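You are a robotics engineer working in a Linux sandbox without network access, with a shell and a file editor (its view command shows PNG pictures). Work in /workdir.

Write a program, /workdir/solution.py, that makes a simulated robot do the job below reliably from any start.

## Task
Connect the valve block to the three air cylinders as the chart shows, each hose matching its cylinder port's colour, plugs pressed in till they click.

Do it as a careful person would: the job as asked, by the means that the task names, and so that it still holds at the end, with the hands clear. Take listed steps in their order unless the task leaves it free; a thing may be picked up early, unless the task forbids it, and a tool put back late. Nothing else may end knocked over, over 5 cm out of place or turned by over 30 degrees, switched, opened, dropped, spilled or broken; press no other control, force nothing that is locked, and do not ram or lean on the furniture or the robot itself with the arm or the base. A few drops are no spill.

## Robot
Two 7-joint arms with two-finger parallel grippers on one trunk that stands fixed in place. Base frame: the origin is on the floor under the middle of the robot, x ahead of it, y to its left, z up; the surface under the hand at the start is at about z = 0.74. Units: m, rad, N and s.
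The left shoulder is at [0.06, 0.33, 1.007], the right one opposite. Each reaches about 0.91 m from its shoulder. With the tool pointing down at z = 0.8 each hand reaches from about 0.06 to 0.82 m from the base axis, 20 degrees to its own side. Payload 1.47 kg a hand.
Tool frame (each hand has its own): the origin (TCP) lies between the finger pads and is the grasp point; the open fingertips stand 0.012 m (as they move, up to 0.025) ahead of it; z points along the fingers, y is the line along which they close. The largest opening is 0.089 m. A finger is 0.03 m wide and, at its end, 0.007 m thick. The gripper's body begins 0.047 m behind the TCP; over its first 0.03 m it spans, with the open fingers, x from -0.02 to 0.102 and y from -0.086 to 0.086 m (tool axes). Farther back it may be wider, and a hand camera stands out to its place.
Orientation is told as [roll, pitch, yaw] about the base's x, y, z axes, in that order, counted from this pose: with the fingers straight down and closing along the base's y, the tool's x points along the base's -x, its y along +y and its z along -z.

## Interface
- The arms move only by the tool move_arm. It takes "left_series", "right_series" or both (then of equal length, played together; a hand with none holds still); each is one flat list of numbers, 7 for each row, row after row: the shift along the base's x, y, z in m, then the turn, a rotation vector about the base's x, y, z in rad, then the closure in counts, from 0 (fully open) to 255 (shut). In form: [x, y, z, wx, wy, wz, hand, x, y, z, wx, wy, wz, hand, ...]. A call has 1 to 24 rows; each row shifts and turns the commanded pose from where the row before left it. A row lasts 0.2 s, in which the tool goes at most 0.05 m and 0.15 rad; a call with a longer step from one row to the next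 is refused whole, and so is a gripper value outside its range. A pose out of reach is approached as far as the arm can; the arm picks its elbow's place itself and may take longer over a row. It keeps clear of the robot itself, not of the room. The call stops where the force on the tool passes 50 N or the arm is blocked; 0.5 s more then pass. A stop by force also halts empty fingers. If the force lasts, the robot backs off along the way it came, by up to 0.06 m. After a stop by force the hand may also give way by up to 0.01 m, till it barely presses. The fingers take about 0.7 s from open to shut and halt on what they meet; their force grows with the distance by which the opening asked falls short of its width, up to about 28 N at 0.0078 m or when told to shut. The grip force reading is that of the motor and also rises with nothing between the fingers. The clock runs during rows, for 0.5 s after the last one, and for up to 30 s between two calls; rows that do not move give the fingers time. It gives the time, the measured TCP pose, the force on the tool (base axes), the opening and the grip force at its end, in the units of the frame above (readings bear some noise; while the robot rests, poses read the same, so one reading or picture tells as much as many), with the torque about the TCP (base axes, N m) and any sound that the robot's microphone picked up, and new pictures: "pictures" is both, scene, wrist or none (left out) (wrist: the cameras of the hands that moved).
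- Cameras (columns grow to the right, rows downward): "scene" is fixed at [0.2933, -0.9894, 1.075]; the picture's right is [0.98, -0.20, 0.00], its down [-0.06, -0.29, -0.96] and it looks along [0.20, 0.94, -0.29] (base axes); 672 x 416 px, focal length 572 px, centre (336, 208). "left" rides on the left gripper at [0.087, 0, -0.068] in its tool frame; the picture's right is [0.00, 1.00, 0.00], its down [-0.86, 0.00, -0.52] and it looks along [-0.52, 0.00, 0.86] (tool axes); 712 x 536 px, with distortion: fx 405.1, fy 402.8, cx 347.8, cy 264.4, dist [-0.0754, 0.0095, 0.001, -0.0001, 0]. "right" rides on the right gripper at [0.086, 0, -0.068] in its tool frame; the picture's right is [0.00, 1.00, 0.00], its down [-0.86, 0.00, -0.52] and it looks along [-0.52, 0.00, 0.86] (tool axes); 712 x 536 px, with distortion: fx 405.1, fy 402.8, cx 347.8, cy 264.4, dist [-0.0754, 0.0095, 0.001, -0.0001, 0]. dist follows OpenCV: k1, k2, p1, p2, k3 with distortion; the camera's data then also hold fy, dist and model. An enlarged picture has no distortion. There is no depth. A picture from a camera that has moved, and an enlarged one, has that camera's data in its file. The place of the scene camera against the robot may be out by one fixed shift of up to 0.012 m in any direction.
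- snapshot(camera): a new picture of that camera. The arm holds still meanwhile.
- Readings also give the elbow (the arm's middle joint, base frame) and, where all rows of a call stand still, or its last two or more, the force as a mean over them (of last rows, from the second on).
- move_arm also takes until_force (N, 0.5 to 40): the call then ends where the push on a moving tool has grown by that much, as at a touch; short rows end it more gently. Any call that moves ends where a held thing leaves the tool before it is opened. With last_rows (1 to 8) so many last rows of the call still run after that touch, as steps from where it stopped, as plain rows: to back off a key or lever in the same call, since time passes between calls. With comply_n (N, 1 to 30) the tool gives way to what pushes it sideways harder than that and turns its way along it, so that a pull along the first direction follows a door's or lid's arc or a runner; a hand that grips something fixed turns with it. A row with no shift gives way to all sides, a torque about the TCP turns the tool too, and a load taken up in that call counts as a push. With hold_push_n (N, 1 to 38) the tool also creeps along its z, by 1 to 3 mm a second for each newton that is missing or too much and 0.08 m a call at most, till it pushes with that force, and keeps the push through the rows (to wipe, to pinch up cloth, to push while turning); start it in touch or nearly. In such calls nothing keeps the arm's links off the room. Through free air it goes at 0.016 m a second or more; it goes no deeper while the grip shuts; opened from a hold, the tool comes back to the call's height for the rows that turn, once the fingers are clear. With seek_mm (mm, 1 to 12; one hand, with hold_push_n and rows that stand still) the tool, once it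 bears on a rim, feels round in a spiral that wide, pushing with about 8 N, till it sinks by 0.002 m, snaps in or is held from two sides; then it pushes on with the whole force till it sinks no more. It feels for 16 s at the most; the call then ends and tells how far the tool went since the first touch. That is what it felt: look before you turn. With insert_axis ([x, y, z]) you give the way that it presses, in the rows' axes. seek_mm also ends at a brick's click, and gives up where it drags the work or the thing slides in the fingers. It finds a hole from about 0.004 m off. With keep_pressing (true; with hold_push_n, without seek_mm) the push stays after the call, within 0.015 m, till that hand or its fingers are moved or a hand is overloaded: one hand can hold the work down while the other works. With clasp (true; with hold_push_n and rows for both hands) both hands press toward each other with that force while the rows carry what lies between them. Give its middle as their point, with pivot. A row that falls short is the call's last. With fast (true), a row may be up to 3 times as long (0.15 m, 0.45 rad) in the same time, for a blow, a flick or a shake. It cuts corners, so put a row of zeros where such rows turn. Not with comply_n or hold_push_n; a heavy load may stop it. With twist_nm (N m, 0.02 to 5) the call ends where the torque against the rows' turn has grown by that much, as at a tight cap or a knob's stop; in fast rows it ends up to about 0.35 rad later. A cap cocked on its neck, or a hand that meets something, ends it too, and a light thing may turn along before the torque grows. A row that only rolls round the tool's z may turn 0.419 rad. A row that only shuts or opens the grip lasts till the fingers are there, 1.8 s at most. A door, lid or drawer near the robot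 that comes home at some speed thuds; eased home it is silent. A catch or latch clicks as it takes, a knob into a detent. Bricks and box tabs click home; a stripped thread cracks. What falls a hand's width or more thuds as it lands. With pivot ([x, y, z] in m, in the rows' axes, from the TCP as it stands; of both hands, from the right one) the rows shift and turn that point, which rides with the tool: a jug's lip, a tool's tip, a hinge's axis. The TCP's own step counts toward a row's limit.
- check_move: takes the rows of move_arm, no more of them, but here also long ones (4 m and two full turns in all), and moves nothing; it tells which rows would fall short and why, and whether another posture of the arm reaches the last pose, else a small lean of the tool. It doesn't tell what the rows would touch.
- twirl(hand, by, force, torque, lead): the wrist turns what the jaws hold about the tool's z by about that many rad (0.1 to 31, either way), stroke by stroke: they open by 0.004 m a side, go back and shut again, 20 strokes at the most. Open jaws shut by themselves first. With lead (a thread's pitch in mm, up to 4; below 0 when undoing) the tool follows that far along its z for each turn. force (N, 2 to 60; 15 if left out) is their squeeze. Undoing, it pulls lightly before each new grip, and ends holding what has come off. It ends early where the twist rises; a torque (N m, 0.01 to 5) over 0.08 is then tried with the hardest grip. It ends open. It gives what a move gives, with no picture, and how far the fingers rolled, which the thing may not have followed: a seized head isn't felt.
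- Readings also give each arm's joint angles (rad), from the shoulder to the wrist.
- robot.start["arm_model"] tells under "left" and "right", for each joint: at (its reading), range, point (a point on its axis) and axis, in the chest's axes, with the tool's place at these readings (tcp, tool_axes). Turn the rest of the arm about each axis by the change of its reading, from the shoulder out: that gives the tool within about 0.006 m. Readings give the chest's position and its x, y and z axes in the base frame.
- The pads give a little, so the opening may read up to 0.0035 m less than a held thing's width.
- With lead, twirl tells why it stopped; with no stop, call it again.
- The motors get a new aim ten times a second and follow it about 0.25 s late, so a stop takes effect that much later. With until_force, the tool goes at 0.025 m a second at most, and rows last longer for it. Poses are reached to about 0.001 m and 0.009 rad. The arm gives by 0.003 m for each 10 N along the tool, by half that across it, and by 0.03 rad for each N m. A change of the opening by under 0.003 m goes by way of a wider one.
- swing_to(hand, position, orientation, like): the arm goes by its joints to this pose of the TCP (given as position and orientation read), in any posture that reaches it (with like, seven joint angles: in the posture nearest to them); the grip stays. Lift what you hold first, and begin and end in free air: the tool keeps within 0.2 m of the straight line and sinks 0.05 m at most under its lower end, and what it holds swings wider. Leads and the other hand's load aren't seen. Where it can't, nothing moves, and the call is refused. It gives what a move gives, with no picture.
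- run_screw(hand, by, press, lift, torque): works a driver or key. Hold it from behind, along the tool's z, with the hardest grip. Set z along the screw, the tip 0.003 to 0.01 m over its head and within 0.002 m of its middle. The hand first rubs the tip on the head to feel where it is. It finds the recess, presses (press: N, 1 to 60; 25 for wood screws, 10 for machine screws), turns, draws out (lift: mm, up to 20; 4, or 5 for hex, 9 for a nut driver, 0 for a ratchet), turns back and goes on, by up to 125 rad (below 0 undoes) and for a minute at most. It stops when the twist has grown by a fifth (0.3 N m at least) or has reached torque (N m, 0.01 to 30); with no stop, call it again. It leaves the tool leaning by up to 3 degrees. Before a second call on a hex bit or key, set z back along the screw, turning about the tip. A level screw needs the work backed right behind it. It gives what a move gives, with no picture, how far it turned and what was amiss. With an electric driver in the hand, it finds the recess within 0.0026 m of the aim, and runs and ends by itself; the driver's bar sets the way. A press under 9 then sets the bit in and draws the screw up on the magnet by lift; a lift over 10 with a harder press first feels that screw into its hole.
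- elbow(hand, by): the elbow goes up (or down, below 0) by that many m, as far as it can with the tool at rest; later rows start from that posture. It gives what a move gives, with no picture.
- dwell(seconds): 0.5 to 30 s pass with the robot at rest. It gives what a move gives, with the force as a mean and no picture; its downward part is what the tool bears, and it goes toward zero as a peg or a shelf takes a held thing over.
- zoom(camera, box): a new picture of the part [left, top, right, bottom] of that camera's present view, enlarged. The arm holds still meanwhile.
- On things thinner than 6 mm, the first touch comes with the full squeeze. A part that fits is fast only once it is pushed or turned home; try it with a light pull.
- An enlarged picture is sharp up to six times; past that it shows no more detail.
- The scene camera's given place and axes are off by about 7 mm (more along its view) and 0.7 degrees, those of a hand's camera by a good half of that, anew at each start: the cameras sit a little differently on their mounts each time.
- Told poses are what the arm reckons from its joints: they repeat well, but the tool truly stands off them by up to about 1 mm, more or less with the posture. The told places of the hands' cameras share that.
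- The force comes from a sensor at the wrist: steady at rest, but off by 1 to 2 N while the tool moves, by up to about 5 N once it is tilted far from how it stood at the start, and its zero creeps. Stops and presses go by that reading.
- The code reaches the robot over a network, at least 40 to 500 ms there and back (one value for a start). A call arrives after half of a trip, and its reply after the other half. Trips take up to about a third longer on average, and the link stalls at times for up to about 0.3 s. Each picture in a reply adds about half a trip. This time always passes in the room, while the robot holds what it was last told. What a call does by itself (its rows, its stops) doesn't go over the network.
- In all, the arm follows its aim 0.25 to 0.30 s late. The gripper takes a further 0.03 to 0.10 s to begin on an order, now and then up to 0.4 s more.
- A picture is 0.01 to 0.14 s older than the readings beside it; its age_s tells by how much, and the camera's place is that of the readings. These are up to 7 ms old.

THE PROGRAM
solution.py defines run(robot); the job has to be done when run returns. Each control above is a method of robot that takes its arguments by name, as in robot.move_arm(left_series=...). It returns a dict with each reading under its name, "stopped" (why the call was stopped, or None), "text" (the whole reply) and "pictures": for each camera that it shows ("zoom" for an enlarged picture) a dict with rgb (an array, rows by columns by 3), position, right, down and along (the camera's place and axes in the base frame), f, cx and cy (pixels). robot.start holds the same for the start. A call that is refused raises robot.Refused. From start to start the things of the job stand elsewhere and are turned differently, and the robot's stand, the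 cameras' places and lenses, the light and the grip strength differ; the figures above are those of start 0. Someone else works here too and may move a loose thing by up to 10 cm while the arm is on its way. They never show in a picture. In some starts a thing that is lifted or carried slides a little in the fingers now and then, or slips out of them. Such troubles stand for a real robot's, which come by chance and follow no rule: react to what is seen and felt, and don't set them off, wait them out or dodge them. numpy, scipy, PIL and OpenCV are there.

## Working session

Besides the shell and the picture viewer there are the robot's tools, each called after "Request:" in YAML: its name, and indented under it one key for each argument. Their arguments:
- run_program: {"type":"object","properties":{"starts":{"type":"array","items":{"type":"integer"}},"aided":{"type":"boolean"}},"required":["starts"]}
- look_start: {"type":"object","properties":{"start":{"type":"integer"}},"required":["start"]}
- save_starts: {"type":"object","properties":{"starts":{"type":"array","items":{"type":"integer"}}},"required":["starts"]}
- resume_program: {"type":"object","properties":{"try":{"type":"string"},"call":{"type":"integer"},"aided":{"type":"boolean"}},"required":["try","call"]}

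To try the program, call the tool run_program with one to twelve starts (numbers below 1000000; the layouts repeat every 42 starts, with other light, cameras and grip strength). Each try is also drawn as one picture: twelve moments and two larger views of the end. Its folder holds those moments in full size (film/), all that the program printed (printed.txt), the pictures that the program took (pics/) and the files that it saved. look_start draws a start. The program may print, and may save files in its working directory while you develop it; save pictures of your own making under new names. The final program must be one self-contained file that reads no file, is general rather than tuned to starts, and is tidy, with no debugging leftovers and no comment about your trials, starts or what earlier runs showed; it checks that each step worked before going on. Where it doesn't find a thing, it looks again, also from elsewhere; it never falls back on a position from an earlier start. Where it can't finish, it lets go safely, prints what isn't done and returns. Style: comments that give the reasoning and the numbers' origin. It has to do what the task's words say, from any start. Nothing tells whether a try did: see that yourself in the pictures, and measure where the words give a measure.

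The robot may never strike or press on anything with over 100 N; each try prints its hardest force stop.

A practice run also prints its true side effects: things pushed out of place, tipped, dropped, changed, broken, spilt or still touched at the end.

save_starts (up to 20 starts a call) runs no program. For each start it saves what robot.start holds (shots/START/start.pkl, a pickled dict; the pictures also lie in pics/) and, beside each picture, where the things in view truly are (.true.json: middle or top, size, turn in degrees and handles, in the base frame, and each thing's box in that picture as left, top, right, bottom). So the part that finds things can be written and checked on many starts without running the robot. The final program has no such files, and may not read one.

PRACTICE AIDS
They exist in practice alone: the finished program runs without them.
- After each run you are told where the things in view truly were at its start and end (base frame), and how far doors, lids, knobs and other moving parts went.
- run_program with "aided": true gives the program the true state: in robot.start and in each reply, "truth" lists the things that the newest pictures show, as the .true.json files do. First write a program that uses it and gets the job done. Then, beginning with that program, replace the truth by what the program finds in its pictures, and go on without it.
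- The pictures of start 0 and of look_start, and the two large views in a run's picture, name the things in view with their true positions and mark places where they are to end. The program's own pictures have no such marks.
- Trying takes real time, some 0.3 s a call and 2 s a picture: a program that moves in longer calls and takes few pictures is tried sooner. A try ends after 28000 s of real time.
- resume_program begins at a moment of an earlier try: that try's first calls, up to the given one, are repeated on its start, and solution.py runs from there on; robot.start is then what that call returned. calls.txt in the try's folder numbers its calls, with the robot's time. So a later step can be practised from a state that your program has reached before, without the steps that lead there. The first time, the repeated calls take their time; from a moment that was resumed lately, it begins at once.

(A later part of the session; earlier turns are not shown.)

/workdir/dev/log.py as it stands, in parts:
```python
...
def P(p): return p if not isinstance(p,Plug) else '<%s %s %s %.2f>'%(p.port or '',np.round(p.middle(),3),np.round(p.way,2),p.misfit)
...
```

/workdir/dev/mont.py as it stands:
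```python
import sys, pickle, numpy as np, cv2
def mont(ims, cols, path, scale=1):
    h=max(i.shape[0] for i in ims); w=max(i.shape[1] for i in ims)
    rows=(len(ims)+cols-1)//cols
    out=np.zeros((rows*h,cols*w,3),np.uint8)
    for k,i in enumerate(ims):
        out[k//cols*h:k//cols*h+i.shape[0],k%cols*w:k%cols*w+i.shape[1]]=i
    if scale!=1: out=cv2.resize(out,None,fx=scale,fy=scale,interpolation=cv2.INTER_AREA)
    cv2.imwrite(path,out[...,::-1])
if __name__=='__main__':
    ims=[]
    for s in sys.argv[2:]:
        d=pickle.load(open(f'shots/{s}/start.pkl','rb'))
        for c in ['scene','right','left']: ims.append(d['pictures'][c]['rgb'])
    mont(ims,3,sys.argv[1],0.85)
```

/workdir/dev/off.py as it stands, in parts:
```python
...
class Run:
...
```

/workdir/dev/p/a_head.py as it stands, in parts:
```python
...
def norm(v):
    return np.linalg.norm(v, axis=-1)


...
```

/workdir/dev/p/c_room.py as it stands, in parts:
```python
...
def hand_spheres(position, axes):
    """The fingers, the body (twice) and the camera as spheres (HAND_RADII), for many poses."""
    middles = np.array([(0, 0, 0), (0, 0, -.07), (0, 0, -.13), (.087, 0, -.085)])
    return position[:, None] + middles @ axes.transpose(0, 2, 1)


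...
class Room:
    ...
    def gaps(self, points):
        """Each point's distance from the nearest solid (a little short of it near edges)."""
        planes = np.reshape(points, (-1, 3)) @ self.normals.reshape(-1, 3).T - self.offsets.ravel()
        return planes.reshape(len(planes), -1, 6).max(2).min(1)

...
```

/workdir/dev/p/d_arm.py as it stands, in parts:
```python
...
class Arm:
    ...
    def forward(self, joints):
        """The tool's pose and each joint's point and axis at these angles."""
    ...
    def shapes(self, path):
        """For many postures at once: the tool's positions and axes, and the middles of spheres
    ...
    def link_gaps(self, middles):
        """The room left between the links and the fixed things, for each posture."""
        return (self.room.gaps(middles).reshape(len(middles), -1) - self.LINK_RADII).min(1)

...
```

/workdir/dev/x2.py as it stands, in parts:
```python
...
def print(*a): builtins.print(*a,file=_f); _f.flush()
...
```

```bash
cd /workdir/dev; cat > t24.py <<'E'
from off import *
n=0
for d in sorted(glob.glob('/workdir/runs/022_*')):
    r=Run(d.split('/')[-1]); prev=None
    for m in r.all:
        if 'swing' not in m or m['q1'] is not None: continue
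        h=m['swing']['hand']; arm=r.arm[h]; q0=np.array(m['q0'][h=='right']); like=np.array(m['swing']['like'])
        if prev is not None and np.allclose(prev,q0,atol=0.01): continue
        prev=q0
        path=np.linspace(q0,like,25); P,A,M=arm.shapes(path)
        o=arm.other; Po,Ao,Mo=o.shapes(np.array(m['q0'][h!='right'])); So=np.concatenate([Mo,hand_spheres(Po,Ao)],1)[0]
        S=np.concatenate([M,hand_spheres(P,A)],1)
        print(d[-8:],h[0],m['tag'][:6],np.round(q0,1),np.round(like,1),np.round(P[0],2),np.round(P[-1],2),'tr %.2f oth %.2f'%(norm(S[...,:2]).min(),norm(S[:,:,None]-So).min()))
E
python3 t24.py | sed 's/  */ /g' | cut -c3-170; grep -h REFUSED ../runs/022_*/log.txt | sed 's/.*REFUSED//' | cut -c1-62 | sort | uniq -c
```

```text
tart11 r connec [ 0.5 -0.2 0.1 2.8 -0.2 0. 0.7] [ 1.1 0.4 -0. 2.6 0.9 -0.9 -0.2] [ 0.4 -0.07 0.88] [ 0.45 -0.06 0.86] tr 0.22 oth 0.44
tart11 r look [-0.6 -0.8 0. 3. -0. 0.9 0.2] [-2.6 -1.6 -0.3 3. 0.7 2.5 -1.7] [ 0.28 -0.47 0.89] [ 0.21 -0.39 1.04] tr 0.09 oth 0.42
tart11 r look [-1.4 -1.3 -0.2 2.9 0.4 1.8 -0.5] [-2.6 -1.6 -0.3 3. 0.7 2.5 -1.7] [ 0.16 -0.41 0.99] [ 0.21 -0.39 1.04] tr 0.07 oth 0.41
tart11 r lay_do [ 0.8 0.1 -0. 2.5 1.2 -0.4 -0.7] [-0.2 0.4 0. 1.8 -0. 1.3 -0.3] [ 0.49 -0.1 0.9 ] [ 0.53 -0.42 0.86] tr 0.27 oth 0.47
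tart11 r connec [0.4 0.1 0.1 2.4 0.2 0.1 0.3] [ 1.1 0.3 -0. 2.6 1. -0.9 -0.2] [ 0.54 -0.08 0.9 ] [ 0.45 -0.06 0.86] tr 0.22 oth 0.45
tart11 l look [ 1.7 -0.2 -0.2 2.5 0.1 -0.2 0.5] [ 1.6 -0.2 0.1 2.4 -1.2 0.6 1.6] [ 0.11 -0.23 1.1 ] [ 0.07 -0.19 1.03] tr 0.03 oth 0.19
tart11 r connec [-0.3 0.6 -0. 1.6 -0.1 1.2 -0.3] [-0.1 -0. -0. 3. -0.5 -0.7 0. ] [ 0.57 -0.54 0.83] [ 0.47 -0.29 0.87] tr 0.35 oth 0.67
tart11 r connec [-0.2 -0. 0. 2.6 0.1 0.1 -0.5] [ 0.1 0.4 0. 3. -0.3 -1.3 -0.1] [ 0.52 -0.41 0.86] [ 0.46 -0.24 0.86] tr 0.35 oth 0.63
tart22 r connec [ 0.7 0.2 0.1 2.1 0.6 0.5 -0. ] [ 1.2 0.6 0. 2. 1.3 -0.7 -0.6] [0.45 0.09 0.91] [0.46 0.13 0.86] tr 0.17 oth 0.29
tart22 r lay_do [ 1.1 0.3 -0. 2.3 1.1 -0.5 -0.3] [0.4 0.2 0. 2. 0.2 1.2 0.2] [0.47 0.05 0.89] [ 0.47 -0.12 0.91] tr 0.21 oth 0.38
tart22 r connec [ 0.2 0.2 -0. 2.1 -0.3 1.1 -0.7] [ 0.9 0. -0. 2.6 1.1 -0.4 -0.7] [ 0.49 -0.3 0.87] [ 0.45 -0.06 0.91] tr 0.25 oth 0.43
tart22 r lay_do [ 1.1 0.4 -0. 2.5 1.1 -0.8 -0.2] [0.5 0.1 0. 2.2 0.4 0.6 0.1] [ 0.45 -0.02 0.86] [ 0.5 -0.04 0.91] tr 0.21 oth 0.42
tart22 r connec [ 0.7 0.1 0. 2.4 0. 0.2 -0.1] [ 1.1 0.4 -0. 2.5 1.1 -0.8 -0.2] [0.44 0.02 0.86] [ 0.46 -0.02 0.86] tr 0.21 oth 0.37
tart22 r lay_do [ 1.1 0.4 -0. 2.5 1.1 -0.8 -0.3] [ 0.5 -0. -0. 2.4 0.4 0.5 -0. ] [ 0.45 -0.02 0.86] [ 0.47 -0.08 0.89] tr 0.21 oth 0.42
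tart22 r connec [ 0.7 -0.2 0. 2.7 0.2 0.2 -0. ] [ 1.1 0.4 -0. 2.5 1.1 -0.8 -0.3] [ 0.38 -0.05 0.87] [ 0.46 -0.02 0.86] tr 0.21 oth 0.41
tart22 r lay_do [ 1.1 0.4 -0. 2.5 1.1 -0.8 -0.3] [0.7 0.1 0. 2.4 0.4 0.4 0.2] [ 0.46 -0.02 0.86] [ 0.44 -0.02 0.86] tr 0.21 oth 0.42
tart22 r connec [ 0.5 -0.3 0. 2.9 -0. -0. 0.1] [ 1.1 0.4 -0. 2.5 1.1 -0.8 -0.2] [ 0.42 -0.12 0.91] [ 0.46 -0.02 0.86] tr 0.21 oth 0.42
tart24 r connec [ 0.4 0. 0.1 2.5 0.3 0.1 -0.6] [ 0.4 0.3 0. 2.6 -0.3 -0.7 0.1] [ 0.52 -0.09 0.91] [ 0.5 -0.04 0.89] tr 0.32 oth 0.46
start3 r connec [ 0.5 0.2 0.1 2. 0.4 0.6 -0.2] [ 1.1 0.6 0. 2.1 1.2 -0.8 -0.5] [0.54 0.01 0.93] [0.51 0.05 0.86] tr 0.21 oth 0.35
tart34 r look [-0.3 0.1 0. 2. 1. 1. -1.7] [-0.8 -1. 1.3 3. -0.3 -0.8 1.3] [ 0.62 -0.33 1.02] [ 0.45 -0.14 0.96] tr 0.14 oth 0.44
tart34 r look [-0.7 -0.6 1.1 2.9 0.1 -0.6 0.6] [-0.8 -1. 1.3 3. -0.3 -0.8 1.3] [ 0.5 -0.19 1.04] [ 0.45 -0.14 0.96] tr 0.14 oth 0.44
tart34 r look [-0.8 -0.7 1.2 2.8 -0. -0.6 0.9] [-0.8 -1. 1.3 3. -0.3 -0.8 1.3] [ 0.5 -0.15 1.04] [ 0.45 -0.14 0.96] tr 0.14 oth 0.44
tart34 r lay_do [ 1. 0.4 -0. 2.6 0.9 -0.9 -0.2] [ 0.4 -0.1 -0. 2.4 0.2 0.6 0.1] [ 0.46 -0.06 0.86] [ 0.48 -0.12 0.91] tr 0.22 oth 0.45
tart34 r lay_do [ 0.9 0. -0.2 2.6 1.1 -0.3 -0.5] [-0.1 0.4 0. 1.9 0.1 1.3 -0.1] [ 0.48 -0.11 0.89] [ 0.51 -0.37 0.86] tr 0.28 oth 0.49
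tart34 l look [ 1.4 0.2 -0.1 2.1 -1.3 0.6 1.7] [ 1.6 0.4 -0.1 1.8 -1.8 0.7 2. ] [ 0.3 -0.22 0.93] [ 0.2 -0.36 1.04] tr 0.07 oth 0.11
tart34 l look [ 1.5 0.1 -0.1 2.2 -1.7 0.7 2.1] [ 1.6 0.4 -0.1 1.8 -1.8 0.7 2. ] [ 0.25 -0.21 0.95] [ 0.2 -0.36 1.04] tr 0.07 oth 0.11
tart34 l look [ 1.5 -0.1 0. 2.2 -1.6 0.7 1.9] [ 1.6 0.4 -0.1 1.8 -1.8 0.7 2. ] [ 0.22 -0.22 1.06] [ 0.2 -0.36 1.04] tr 0.07 oth 0.11
tart34 r connec [ 0.3 -0.3 0. 2.7 0. 0.6 0.3] [ 0.4 0.2 -0. 3. 0.2 -1. 0. ] [ 0.42 -0.22 0.87] [ 0.46 -0.22 0.86] tr 0.33 oth 0.60
start5 l connec [ 0.4 -0.2 0. 2.4 -0.1 0.6 -0.3] [ 0.4 0.3 0. 2.6 -0.3 -0.7 0.1] [0.49 0.15 0.94] [0.52 0.03 0.89] tr 0.33 oth 0.46
start5 r connec [ 0.4 -0.3 0.1 2.8 -0.1 0.1 0.7] [ 1. 0.3 -0. 2.7 0.9 -0.9 -0.1] [ 0.42 -0.14 0.89] [ 0.46 -0.07 0.86] tr 0.23 oth 0.47
start7 l connec [ 0.2 -0. 0.1 2.6 -0.2 0.1 0.5] [ 0.6 0.3 -0. 2.8 0.4 -0.9 -0. ] [0.52 0.17 0.88] [0.51 0.16 0.86] tr 0.31 oth 0.56
start7 l take_p [ 0.9 0.7 -0. 1. -0.4 1.7 -0. ] [1.3 0.1 0. 1.8 0.5 1.2 1.6] [ 0.51 -0.09 1. ] [ 0.1 -0.21 1.04] tr 0.14 oth 0.16
start7 l take_p [1. 0.2 0. 1.6 0. 1.4 0.7] [1.3 0.1 0. 1.8 0.5 1.2 1.6] [ 0.31 -0.13 1.02] [ 0.1 -0.21 1.04] tr 0.14 oth 0.20
start7 l take_p [1.1 0. 0.2 1.8 0.4 1.2 1.6] [1.3 0.1 0. 1.8 0.5 1.2 1.6] [ 0.11 -0.19 1.06] [ 0.1 -0.21 1.04] tr 0.14 oth 0.21
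start7 l take_p [1.1 0.1 0.1 1.6 0.4 1.4 1.6] [1.3 0.1 0. 1.8 0.5 1.2 1.6] [ 0.15 -0.2 1.1 ] [ 0.1 -0.21 1.04] tr 0.14 oth 0.20
start7 l take_p [ 0.3 0.2 0. 2.4 1.7 0.9 -2.3] [ 1.6 0.5 -0. 1.5 0.3 1.2 1.6] [0.45 0.03 0.85] [ 0. -0.27 0.93] tr 0.06 oth 0.14
start7 l take_p [ 0.6 0.5 0.1 1.8 1. 1.1 -0.8] [1.4 0.4 0. 1.8 0.6 1.1 0.9] [ 0.39 -0.17 0.93] [ 0.04 -0.24 0.91] tr 0.11 oth 0.17
start7 l take_p [1. 0.4 0.1 1.7 0.8 1.1 0.1] [1.5 0.4 0. 1.6 0.4 1.1 1.3] [ 0.19 -0.25 0.94] [ 0.02 -0.25 0.92] tr 0.08 oth 0.15
start7 r look [ 0.7 0.4 0. 2.6 0.2 -1. 0.3] [ 0.1 -0.9 -0.1 2.7 0.2 0.7 -0.1] [0.49 0.01 0.92] [ 0.41 -0.28 1.05] tr 0.28 oth 0.32
start7 l look [ 0.5 0.4 -0. 1.4 -0.1 1.4 0.1] [ 1.9 -0.4 0.1 2.3 -0.8 1.4 1.1] [0.59 0.06 1.04] [ 0.09 -0.04 1.09] tr 0.01 oth 0.21
start7 l look [ 1.2 -0. 0.1 1.4 -0.5 1.8 0.5] [ 1.9 -0.4 0.1 2.3 -0.8 1.4 1.1] [ 0.25 -0.05 1.22] [ 0.09 -0.04 1.09] tr 0.01 oth 0.22
start7 l look [ 1.6 -0.1 0.1 1.6 -0.7 1.8 0.8] [ 1.9 -0.4 0.1 2.3 -0.8 1.4 1.1] [ 0.16 -0.07 1.22] [ 0.09 -0.04 1.09] tr 0.01 oth 0.20
start7 l look [ 1.6 -0.3 0.1 2.1 -0.8 1.4 1. ] [ 1.9 -0.4 0.1 2.3 -0.8 1.4 1.1] [ 0.16 -0.07 1.1 ] [ 0.09 -0.04 1.09] tr 0.01 oth 0.24
start7 l look [ 1. -0.6 0.2 2.7 -1. 1.3 2.1] [ 2.2 0.2 -0. 1.3 -0.8 2.1 0.9] [0.33 0.12 1.04] [-0.02 -0.08 1.23] tr 0.00 oth 0.17
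start7 l look [ 1.6 0. 0.1 1.6 -0.9 1.8 1.4] [ 2.2 0.2 -0. 1.3 -0.8 2.1 0.9] [ 0.19 -0.12 1.2 ] [-0.02 -0.08 1.23] tr 0.02 oth 0.16
start7 l take_p [ 1.6 0.5 -0.3 1.5 -0.6 0.4 2.7] [ 1.4 1. -0.2 0.8 -0.2 0.5 2.4] [ 0.2 -0.41 1.04] [ 0.28 -0.5 1.04] tr 0.09 oth 0.03
start7 l take_p [ 1.8 0.5 -0.4 1.6 -0.6 0.2 2.8] [ 2. 0.7 -0.7 1.8 0.3 0. 2.2] [ 0.2 -0.4 0.99] [ 0.21 -0.39 0.95] tr 0.04 oth 0.12
     30  swing_to was refused: it found no way there; nothing moved le
     61  swing_to was refused: it found no way there; nothing moved ri
```

```bash
cd /workdir/dev; cat > t25.py <<'E'
from off import *
rows=[]
for d in sorted(glob.glob('/workdir/runs/022_*')):
    r=Run(d.split('/')[-1])
    for m in r.all:
        if 'swing' not in m: continue
        h=m['swing']['hand']; arm=r.arm[h]; q0=np.array(m['q0'][h=='right']); like=np.array(m['swing']['like']); ok=m['q1'] is not None
        if min(q0[5],like[5])>0: continue
        path=np.linspace(q0,like,25); P,A,M=arm.shapes(path)
        if norm(np.concatenate([M,hand_spheres(P,A)],1)[...,:2]).min()<0.16: continue
        hand=P[:,None]+arm.CORNERS@A.transpose(0,2,1); low=hand[...,2].min(1)
        g=r.room.gaps(hand).reshape(25,-1).min(1); lg=arm.link_gaps(M)
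        rot=Rotation.from_matrix(A); tot=(rot[-1]*rot[0].inv()).magnitude(); arc=sum((rot[i+1]*rot[i].inv()).magnitude() for i in range(24))
        rows.append([ok,h=='left',m['tag'] in('connect','lay_down'),q0[5],like[5],q0[3],like[3],np.abs(like-q0).max(),norm(like-q0),norm(P[0]-P[-1]),P[:,2].max()-max(P[0,2],P[-1,2]),min(P[0,2],P[-1,2])-P[:,2].min(),norm(P[:,None]-np.linspace(P[0],P[-1],30)).min(1).max(),g.min(),lg.min(),tot,arc,np.abs(np.array(m['q1'])-like).max() if ok else 0])
R=np.array(rows,float); R=R[np.lexsort((R[:,7],R[:,0]))]
print('ok left held q6a q6b q4a q4b dqmax dqnorm dist rise sink stray gap lgap rot arc dev')
_,i=np.unique(np.round(R[:,:8],1),axis=0,return_index=True); R=R[np.sort(i)]
R=R[R[:,3]*R[:,4]<0]
for x in R[R[:,2]>0]: print(' '.join('%5.2f'%v for v in x))
E
python3 t25.py
```

```text
ok left held q6a q6b q4a q4b dqmax dqnorm dist rise sink stray gap lgap rot arc dev
 0.00  0.00  1.00  0.08 -0.32  2.84  2.55  0.45  0.88  0.13  0.01  0.00  0.01  0.07  0.17  0.26  0.28  0.00
 0.00  0.00  1.00  0.05 -0.48  2.77  2.73  0.54  0.97  0.06  0.00  0.00  0.01  0.05  0.17  0.25  0.30  0.00
 0.00  0.00  1.00  0.14 -0.32  2.60  2.85  0.56  0.91  0.06  0.00  0.00  0.01  0.09  0.19  0.33  0.36  0.00
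 0.00  0.00  1.00 -0.54  0.09  2.35  2.58  0.74  1.25  0.07  0.00  0.00  0.02  0.08  0.17  0.40  0.45  0.00
 0.00  0.00  1.00  0.09 -0.74  2.48  2.64  0.83  1.26  0.06  0.00  0.00  0.02  0.08  0.12  0.45  0.52  0.00
 0.00  0.00  1.00 -0.85  0.01  2.61  2.65  0.86  1.29  0.08  0.00  0.00  0.02  0.05  0.14  0.50  0.53  0.00
 0.00  0.00  1.00 -0.85  0.02  2.61  2.57  0.88  1.44  0.06  0.00  0.00  0.03  0.05  0.14  0.49  0.56  0.00
 0.00  0.00  1.00 -0.35  0.57  2.54  2.30  0.92  1.30  0.03  0.00  0.00  0.03  0.06  0.20  0.62  0.66  0.00
 0.00  0.00  1.00 -0.35  0.60  2.54  2.12  0.95  1.48  0.07  0.00  0.00  0.05  0.08  0.20  0.56  0.62  0.00
 0.00  0.00  1.00 -0.35  0.60  2.54  2.28  0.95  1.33  0.03  0.00  0.00  0.04  0.06  0.20  0.62  0.66  0.00
 0.00  0.00  1.00 -0.85  0.11  2.61  2.39  0.96  1.48  0.09  0.00  0.00  0.04  0.05  0.14  0.49  0.57  0.00
 0.00  0.00  1.00  0.11 -0.86  2.40  2.61  0.97  1.53  0.09  0.00  0.00  0.04  0.05  0.14  0.55  0.61  0.00
 0.00  1.00  1.00  0.08 -0.89  2.57  2.77  0.97  1.35  0.02  0.00  0.00  0.03  0.05  0.14  0.51  0.58  0.00
 0.00  0.00  1.00 -0.35  0.63  2.54  2.19  0.98  1.41  0.04  0.00  0.00  0.04  0.07  0.20  0.62  0.67  0.00
 0.00  0.00  1.00 -0.34  0.64  2.61  2.09  0.98  1.50  0.07  0.00  0.00  0.04  0.07  0.20  0.60  0.65  0.00
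 0.00  0.00  1.00 -0.34  0.65  2.61  2.18  0.99  1.50  0.10  0.00  0.00  0.04  0.06  0.20  0.62  0.64  0.00
 0.00  0.00  1.00  0.08 -0.88  2.84  2.67  0.99  1.84  0.08  0.00  0.00  0.02  0.06  0.14  0.55  0.71  0.00
 0.00  0.00  1.00  0.20 -0.84  2.41  2.49  1.03  1.53  0.05  0.00  0.01  0.04  0.05  0.14  0.81  0.89  0.00
 0.00  0.00  1.00 -0.85  0.18  2.61  2.61  1.04  1.43  0.14  0.00  0.00  0.03  0.05  0.14  0.49  0.50  0.00
 0.00  0.00  1.00 -0.35  0.70  2.54  2.29  1.05  1.50  0.11  0.00  0.00  0.04  0.09  0.20  0.55  0.60  0.00
 0.00  0.00  1.00 -0.34  0.71  2.61  2.02  1.05  1.62  0.11  0.00  0.00  0.06  0.07  0.20  0.62  0.66  0.00
 0.00  0.00  1.00 -0.34  0.71  2.61  2.20  1.05  1.51  0.05  0.00  0.00  0.04  0.08  0.20  0.60  0.65  0.00
 0.00  0.00  1.00  0.23 -0.83  2.72  2.49  1.06  1.59  0.09  0.00  0.00  0.04  0.05  0.14  0.75  0.82  0.00
 0.00  0.00  1.00 -0.35  0.71  2.54  2.27  1.06  1.54  0.15  0.00  0.00  0.04  0.08  0.20  0.55  0.59  0.00
 0.00  0.00  1.00 -0.85  0.17  2.61  2.39  1.07  1.74  0.08  0.00  0.00  0.06  0.05  0.14  0.50  0.67  0.00
 0.00  0.00  1.00 -0.34  0.76  2.61  2.15  1.09  1.59  0.10  0.00  0.00  0.05  0.08  0.20  0.62  0.66  0.00
 0.00  0.00  1.00 -0.54  0.56  2.35  2.29  1.10  1.44  0.08  0.00  0.00  0.02  0.07  0.17  0.65  0.70  0.00
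 0.00  0.00  1.00 -0.35  0.76  2.54  2.25  1.11  1.52  0.06  0.00  0.00  0.04  0.08  0.20  0.62  0.68  0.00
 0.00  0.00  1.00  0.05 -0.87  2.77  2.62  1.18  1.89  0.06  0.00  0.00  0.05  0.06  0.14  0.53  0.73  0.00
 0.00  0.00  1.00  0.47 -0.73  2.13  2.00  1.20  1.63  0.06  0.00  0.00  0.03  0.06  0.14  0.84  0.90  0.00
 0.00  0.00  1.00 -0.83  0.39  2.50  2.59  1.22  1.54  0.09  0.00  0.01  0.02  0.03  0.14  0.82  0.84  0.00
 0.00  0.00  1.00 -0.83  0.40  2.50  2.40  1.23  1.57  0.02  0.00  0.01  0.05  0.03  0.14  0.82  0.88  0.00
 0.00  0.00  1.00 -0.84  0.44  2.49  2.42  1.28  1.57  0.02  0.00  0.02  0.03  0.03  0.14  0.85  0.89  0.00
 0.00  1.00  1.00  0.61 -0.71  2.40  2.56  1.33  1.48  0.13  0.00  0.00  0.03  0.08  0.12  0.76  0.78  0.00
 0.00  0.00  1.00 -0.84  0.53  2.49  2.20  1.37  1.71  0.04  0.00  0.01  0.05  0.04  0.14  0.85  0.92  0.00
 0.00  0.00  1.00  0.62 -0.76  1.98  2.11  1.38  1.78  0.08  0.00  0.00  0.07  0.06  0.14  0.82  0.92  0.00
 0.00  0.00  1.00 -0.84  0.54  2.49  2.38  1.38  1.71  0.07  0.00  0.01  0.03  0.04  0.14  0.85  0.88  0.00
 0.00  0.00  1.00  0.14 -1.28  2.60  2.99  1.42  1.66  0.18  0.00  0.03  0.04  0.03  0.11  0.71  0.78  0.00
 0.00  0.00  1.00 -0.85  0.57  2.61  2.15  1.43  1.83  0.07  0.00  0.01  0.06  0.04  0.14  0.78  0.90  0.00
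 0.00  0.00  1.00 -0.84  0.61  2.49  2.20  1.45  1.79  0.07  0.00  0.01  0.06  0.04  0.14  0.85  0.91  0.00
 0.00  0.00  1.00 -0.85  0.60  2.61  2.39  1.45  1.81  0.08  0.00  0.01  0.04  0.04  0.14  0.78  0.85  0.00
 0.00  0.00  1.00 -0.85  0.64  2.61  2.17  1.49  1.85  0.10  0.00  0.01  0.07  0.04  0.14  0.77  0.85  0.00
 0.00  0.00  1.00  1.11 -0.39  2.11  2.62  1.50  2.24  0.24  0.00  0.02  0.05  0.06  0.20  1.35  1.47  0.00
 0.00  0.00  1.00 -0.85  0.66  2.61  2.41  1.51  1.87  0.14  0.00  0.01  0.04  0.04  0.14  0.82  0.85  0.00
 0.00  0.00  1.00  0.56 -1.03  2.67  3.01  1.58  1.71  0.03  0.00  0.02  0.03  0.03  0.14  0.81  0.83  0.00
 0.00  0.00  1.00 -0.34  1.28  2.61  1.86  1.62  2.38  0.26  0.00  0.01  0.07  0.04  0.20  1.07  1.16  0.00
 0.00  0.00  1.00 -0.35  1.28  2.54  1.78  1.64  2.49  0.33  0.00  0.01  0.09  0.05  0.20  1.05  1.20  0.00
 0.00  0.00  1.00 -0.54  1.21  2.35  1.97  1.75  2.18  0.17  0.00  0.01  0.04  0.06  0.17  1.10  1.22  0.00
 0.00  0.00  1.00  1.16 -0.66  1.63  2.96  1.81  2.38  0.27  0.00  0.02  0.05  0.05  0.15  1.13  1.21  0.00
 1.00  0.00  1.00  0.11 -0.29  2.40  2.38  0.40  0.48  0.05  0.00  0.00  0.00  0.06  0.16  0.22  0.22  0.07
 1.00  0.00  1.00  0.20 -0.26  2.41  2.43  0.46  0.57  0.05  0.00  0.00  0.01  0.05  0.16  0.41  0.41  0.13
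 1.00  0.00  1.00  0.09 -0.30  2.48  2.65  0.46  0.79  0.01  0.00  0.00  0.01  0.09  0.19  0.22  0.24  0.06
 1.00  0.00  1.00  0.08 -0.39  2.84  2.94  0.47  0.72  0.03  0.00  0.00  0.00  0.07  0.19  0.26  0.27  0.01
 1.00  0.00  1.00  0.05 -0.30  2.77  2.86  0.49  0.75  0.03  0.00  0.00  0.01  0.07  0.20  0.25  0.26  0.03
 1.00  1.00  1.00  0.08 -0.42  2.57  2.88  0.50  0.63  0.06  0.00  0.00  0.01  0.06  0.18  0.25  0.25  0.01
 1.00  0.00  1.00 -0.35  0.20  2.54  2.31  0.55  0.90  0.07  0.00  0.00  0.01  0.06  0.20  0.34  0.34  0.02
 1.00  0.00  1.00  0.23 -0.35  2.72  2.66  0.57  0.80  0.07  0.00  0.00  0.01  0.05  0.18  0.37  0.38  0.06
 1.00  0.00  1.00  0.17 -0.43  1.89  1.96  0.60  0.87  0.04  0.00  0.00  0.00  0.07  0.12  0.60  0.61  0.01
 1.00  0.00  1.00  0.14 -0.46  2.60  2.67  0.60  0.72  0.09  0.00  0.00  0.01  0.06  0.14  0.33  0.33  0.01
 1.00  1.00  1.00  0.06 -0.54  2.20  2.10  0.62  1.06  0.04  0.00  0.00  0.01  0.08  0.13  0.42  0.44  0.00
 1.00  0.00  1.00  0.62 -0.01  1.98  2.15  0.64  0.76  0.04  0.00  0.00  0.01  0.11  0.23  0.39  0.40  0.01
 1.00  0.00  1.00  0.65 -0.03  2.36  2.87  0.68  1.19  0.10  0.00  0.00  0.01  0.09  0.22  0.59  0.62  0.01
 1.00  0.00  1.00  0.47 -0.21  2.13  2.36  0.68  1.04  0.08  0.00  0.01  0.01  0.07  0.19  0.40  0.41  0.02
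 1.00  1.00  1.00  0.67 -0.05  2.28  2.39  0.71  0.78  0.10  0.00  0.00  0.01  0.05  0.13  0.53  0.53  0.02
 1.00  1.00  1.00  0.40 -0.44  2.52  2.58  0.84  0.92  0.10  0.00  0.00  0.01  0.10  0.17  0.53  0.53  0.09
 1.00  0.00  1.00  0.61 -0.24  2.53  2.56  0.85  1.15  0.12  0.00  0.00  0.00  0.04  0.16  0.66  0.67  0.03
 1.00  0.00  1.00  0.26 -0.65  2.33  2.32  0.91  1.27  0.10  0.00  0.00  0.02  0.07  0.12  0.82  0.85  0.02
 1.00  0.00  1.00  0.09 -0.46  2.14  2.04  0.95  1.29  0.06  0.00  0.00  0.02  0.08  0.12  0.61  0.65  0.01
 1.00  0.00  1.00  0.51 -0.44  2.12  2.01  0.95  1.08  0.14  0.00  0.00  0.01  0.08  0.12  0.66  0.67  0.02
 1.00  0.00  1.00  0.03 -0.86  2.35  2.61  0.97  1.51  0.11  0.00  0.01  0.05  0.05  0.14  0.47  0.57  0.02
 1.00  0.00  1.00  0.50 -0.51  2.29  2.14  1.01  1.12  0.15  0.00  0.01  0.01  0.07  0.12  0.72  0.72  0.01
 1.00  1.00  1.00  0.18 -0.69  2.44  2.11  1.04  1.56  0.11  0.01  0.00  0.05  0.08  0.16  1.39  1.41  0.01
 1.00  0.00  1.00  0.05 -1.03  2.92  3.01  1.08  1.32  0.06  0.00  0.00  0.02  0.06  0.14  0.42  0.47  0.01
 1.00  0.00  1.00 -0.04  1.05  2.51  1.88  1.08  1.32  0.06  0.00  0.00  0.03  0.04  0.19  0.61  0.62  0.06
 1.00  0.00  1.00  0.12 -1.04  2.05  2.63  1.16  1.92  0.17  0.00  0.01  0.05  0.04  0.11  0.57  0.80  0.01
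 1.00  0.00  1.00 -0.83  0.44  2.50  2.55  1.26  1.60  0.14  0.00  0.01  0.04  0.03  0.14  0.82  0.82  0.19
 1.00  1.00  1.00  0.58 -0.73  2.44  2.60  1.31  1.49  0.13  0.00  0.00  0.02  0.07  0.12  0.73  0.73  0.01
 1.00  0.00  1.00  0.67 -0.64  1.75  2.33  1.32  1.67  0.09  0.00  0.01  0.03  0.06  0.12  0.92  0.97  0.02
 1.00  0.00  1.00  1.18 -0.28  2.01  2.29  1.46  1.78  0.16  0.00  0.03  0.04  0.03  0.17  1.07  1.10  0.03
 1.00  0.00  1.00  0.65 -0.84  2.02  2.69  1.49  1.64  0.10  0.00  0.02  0.04  0.03  0.12  0.80  0.80  0.02
 1.00  0.00  1.00 -0.84  0.65  2.49  2.26  1.49  1.85  0.12  0.00  0.01  0.05  0.04  0.14  0.85  0.88  0.06
 1.00  1.00  1.00  0.91 -0.67  2.01  2.60  1.58  2.23  0.21  0.00  0.01  0.08  0.06  0.17  1.08  1.14  0.06
 1.00  0.00  1.00  0.66 -0.99  1.73  2.51  1.65  2.06  0.17  0.00  0.02  0.08  0.03  0.11  0.93  0.99  0.15
```

```bash
cd /workdir/dev; cat > t26.py <<'E'
from off import *
rows=[]
for d in sorted(glob.glob('/workdir/runs/022_*')+glob.glob('/workdir/runs/017_*')):
    r=Run(d.split('/')[-1])
    for m in r.all:
        if 'swing' not in m: continue
        h=m['swing']['hand']; arm=r.arm[h]; q0=np.array(m['q0'][h=='right']); like=np.array(m['swing']['like']); ok=m['q1'] is not None
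        if min(q0[5],like[5])>0: continue
        path=np.linspace(q0,like,41); P,A,M=arm.shapes(path)
        if norm(np.concatenate([M,hand_spheres(P,A)],1)[...,:2]).min()<0.16: continue
        sv=[]
        for q in path:
            (p,a),pts,ax=arm.forward(q); J=np.vstack([np.cross(ax,p-pts).T,ax.T]); sv.append(np.linalg.svd(J,compute_uv=False)[-1])
        sv=np.array(sv); k=np.abs(path[:,5]).argmin()
        rows.append([ok,q0[5]*like[5]<0,sv.min(),sv[0],sv[-1],path[k,1],path[k,4],path[k,3],np.abs(like-q0).max()])
R=np.array(rows,float); _,i=np.unique(np.round(R,2),axis=0,return_index=True); R=R[i]; R=R[np.argsort(R[:,2])]
for x in R[:75]: print(' '.join('%6.3f'%v for v in x))
print(R[R[:,0]==0][:,2].max(),len(R),(R[:,0]==0).sum())
for lo in np.arange(0,0.2,0.01): s=(R[:,2]>=lo)&(R[:,2]<lo+0.01); print('%.2f'%lo,s.sum(),(R[s,0]==0).sum())
E
python3 t26.py
```

```text
 1.000  0.000  0.001  0.028  0.124 -0.148  1.541  2.309  1.145
 1.000  1.000  0.002  0.204  0.088 -0.119  0.555  2.456  1.419
 1.000  1.000  0.002  0.058  0.194 -0.035  0.575  2.439  1.205
 1.000  1.000  0.002  0.128  0.048 -0.073  0.323  2.695  0.573
 1.000  1.000  0.002  0.192  0.024 -0.014  1.111  2.389  1.122
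 1.000  1.000  0.002  0.115  0.137 -0.069  0.583  2.390  1.196
 1.000  1.000  0.002  0.199  0.098 -0.087  0.653  2.360  2.030
 0.000  1.000  0.003  0.116  0.092 -0.070  0.499  2.607  1.035
 0.000  1.000  0.003  0.187  0.039  0.043  0.739  2.492  1.502
 0.000  1.000  0.003  0.030  0.194  0.030  0.858  2.481  1.062
 0.000  1.000  0.003  0.030  0.190  0.042  0.876  2.471  1.094
 0.000  1.000  0.004  0.030  0.193  0.036  0.891  2.475  1.051
 1.000  1.000  0.004  0.068  0.044  0.011  0.177  2.517  0.464
 0.000  1.000  0.004  0.032  0.199  0.035  0.989  2.457  1.049
 1.000  1.000  0.004  0.108  0.124 -0.125 -0.020  2.508  0.725
 0.000  1.000  0.004  0.032  0.197  0.039  1.007  2.442  1.108
 1.000  1.000  0.004  0.100  0.071 -0.021  0.234  2.578  0.615
 0.000  1.000  0.004  0.116  0.042 -0.047  0.295  2.652  0.863
 1.000  1.000  0.005  0.163  0.080 -0.033 -0.174  2.549  0.841
 0.000  1.000  0.005  0.128  0.117 -0.053  0.366  2.664  1.057
 1.000  1.000  0.005  0.181  0.059 -0.014  0.476  2.541  1.215
 0.000  1.000  0.005  0.030  0.190  0.073  0.852  2.460  0.986
 1.000  1.000  0.005  0.124  0.082 -0.171  0.592  2.280  1.293
 0.000  1.000  0.005  0.032  0.197  0.049  0.996  2.449  1.062
 1.000  1.000  0.005  0.123  0.126 -0.079  1.070  2.307  1.327
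 1.000  1.000  0.005  0.181  0.068  0.001 -0.755  2.518  1.373
 1.000  1.000  0.005  0.081  0.120 -0.024 -0.275  2.500  1.284
 0.000  1.000  0.005  0.032  0.193  0.056  0.945  2.430  0.948
 0.000  1.000  0.005  0.032  0.186  0.067  0.997  2.448  0.918
 0.000  1.000  0.005  0.032  0.190  0.073  0.998  2.439  0.952
 1.000  1.000  0.006  0.090  0.201 -0.081  0.909  2.191  1.774
 0.000  1.000  0.006  0.030  0.166  0.085  0.899  2.459  1.618
 0.000  1.000  0.006  0.030  0.183  0.091  0.876  2.428  0.982
 1.000  1.000  0.006  0.083  0.115 -0.243  0.855  2.371  1.172
 1.000  1.000  0.006  0.043  0.084 -0.239 -0.982  2.548  0.789
 1.000  1.000  0.006  0.049  0.088 -0.244  0.961  2.631  0.816
 0.000  1.000  0.006  0.032  0.188  0.092  1.002  2.413  0.982
 0.000  0.000  0.006  0.073  0.035 -0.052  0.173  2.648  0.899
 0.000  1.000  0.006  0.030  0.179  0.096  0.855  2.419  1.051
 1.000  1.000  0.007  0.148  0.200 -0.085  0.098  2.486  1.605
 0.000  1.000  0.007  0.032  0.188  0.091  0.977  2.433  0.923
 1.000  1.000  0.007  0.097  0.201 -0.065  0.582  2.659  1.810
 0.000  1.000  0.007  0.032  0.183  0.111  0.949  2.379  0.951
 1.000  1.000  0.007  0.192  0.124 -0.114  0.341  2.596  1.246
 1.000  1.000  0.008  0.149  0.100  0.304  1.563  1.781  2.388
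 1.000  1.000  0.008  0.082  0.162  0.061  0.715  2.260  1.307
 1.000  1.000  0.008  0.073  0.133 -0.306  1.565  2.457  1.119
 1.000  1.000  0.008  0.032  0.093  0.133  0.969  2.388  0.546
 0.000  1.000  0.008  0.032  0.159  0.135  0.953  2.366  1.636
 1.000  1.000  0.008  0.109  0.154  0.014 -0.310  2.357  1.543
 1.000  1.000  0.008  0.195  0.122 -0.165  0.291  2.504  1.200
 1.000  1.000  0.009  0.120  0.097  0.022 -0.472  2.365  0.939
 1.000  1.000  0.009  0.044  0.193  0.051 -0.502  2.519  0.952
 1.000  1.000  0.009  0.129  0.202 -0.029 -0.240  2.483  2.333
 1.000  1.000  0.010  0.205  0.027 -0.003  0.172  2.611  0.792
 1.000  1.000  0.010  0.107  0.178 -0.205  0.003  2.567  1.043
 0.000  1.000  0.011  0.073  0.068 -0.034  0.441  2.549  0.742
 0.000  1.000  0.011  0.089  0.114  0.001  0.101  2.642  1.419
 1.000  1.000  0.011  0.090  0.058 -0.182 -0.514  2.458  0.659
 1.000  1.000  0.011  0.181  0.104 -0.039 -0.880  2.281  1.326
 1.000  1.000  0.011  0.066  0.134 -0.067 -0.725  2.486  0.912
 0.000  1.000  0.012  0.099  0.061 -0.210 -0.051  2.781  0.449
 1.000  1.000  0.012  0.062  0.065 -0.029 -0.182  2.616  0.500
 1.000  1.000  0.012  0.103  0.202 -0.005  0.897  2.253  2.372
 0.000  1.000  0.012  0.062  0.128  0.002 -0.118  2.584  0.974
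 1.000  1.000  0.012  0.098  0.087 -0.122 -0.875  2.761  1.196
 1.000  1.000  0.012  0.135  0.171  0.007 -0.152  2.399  2.005
 1.000  1.000  0.012  0.142  0.143 -0.031  0.461  2.352  1.266
 1.000  1.000  0.012  0.168  0.072 -0.073 -0.870  2.577  2.148
 1.000  1.000  0.013  0.145  0.151  0.036  0.720  2.387  1.539
 1.000  1.000  0.013  0.202  0.117 -0.018 -0.239  2.467  2.240
 1.000  1.000  0.014  0.196  0.152 -0.104 -0.138  2.573  1.668
 1.000  1.000  0.014  0.146  0.141 -0.131 -0.463  2.674  1.788
 1.000  1.000  0.014  0.084  0.132 -0.029  0.489  2.406  0.837
 1.000  1.000  0.014  0.116  0.192 -0.099 -0.476  2.529  1.646
0.06714131638308005 491 69
0.00 54 22
0.01 50 8
0.02 57 14
0.03 43 12
0.04 58 9
0.05 59 2
0.06 42 2
0.07 26 0
0.08 28 0
0.09 14 0
0.10 24 0
0.11 12 0
0.12 12 0
0.13 2 0
0.14 2 0
0.15 1 0
0.16 6 0
0.17 0 0
0.18 1 0
0.19 0 0
```

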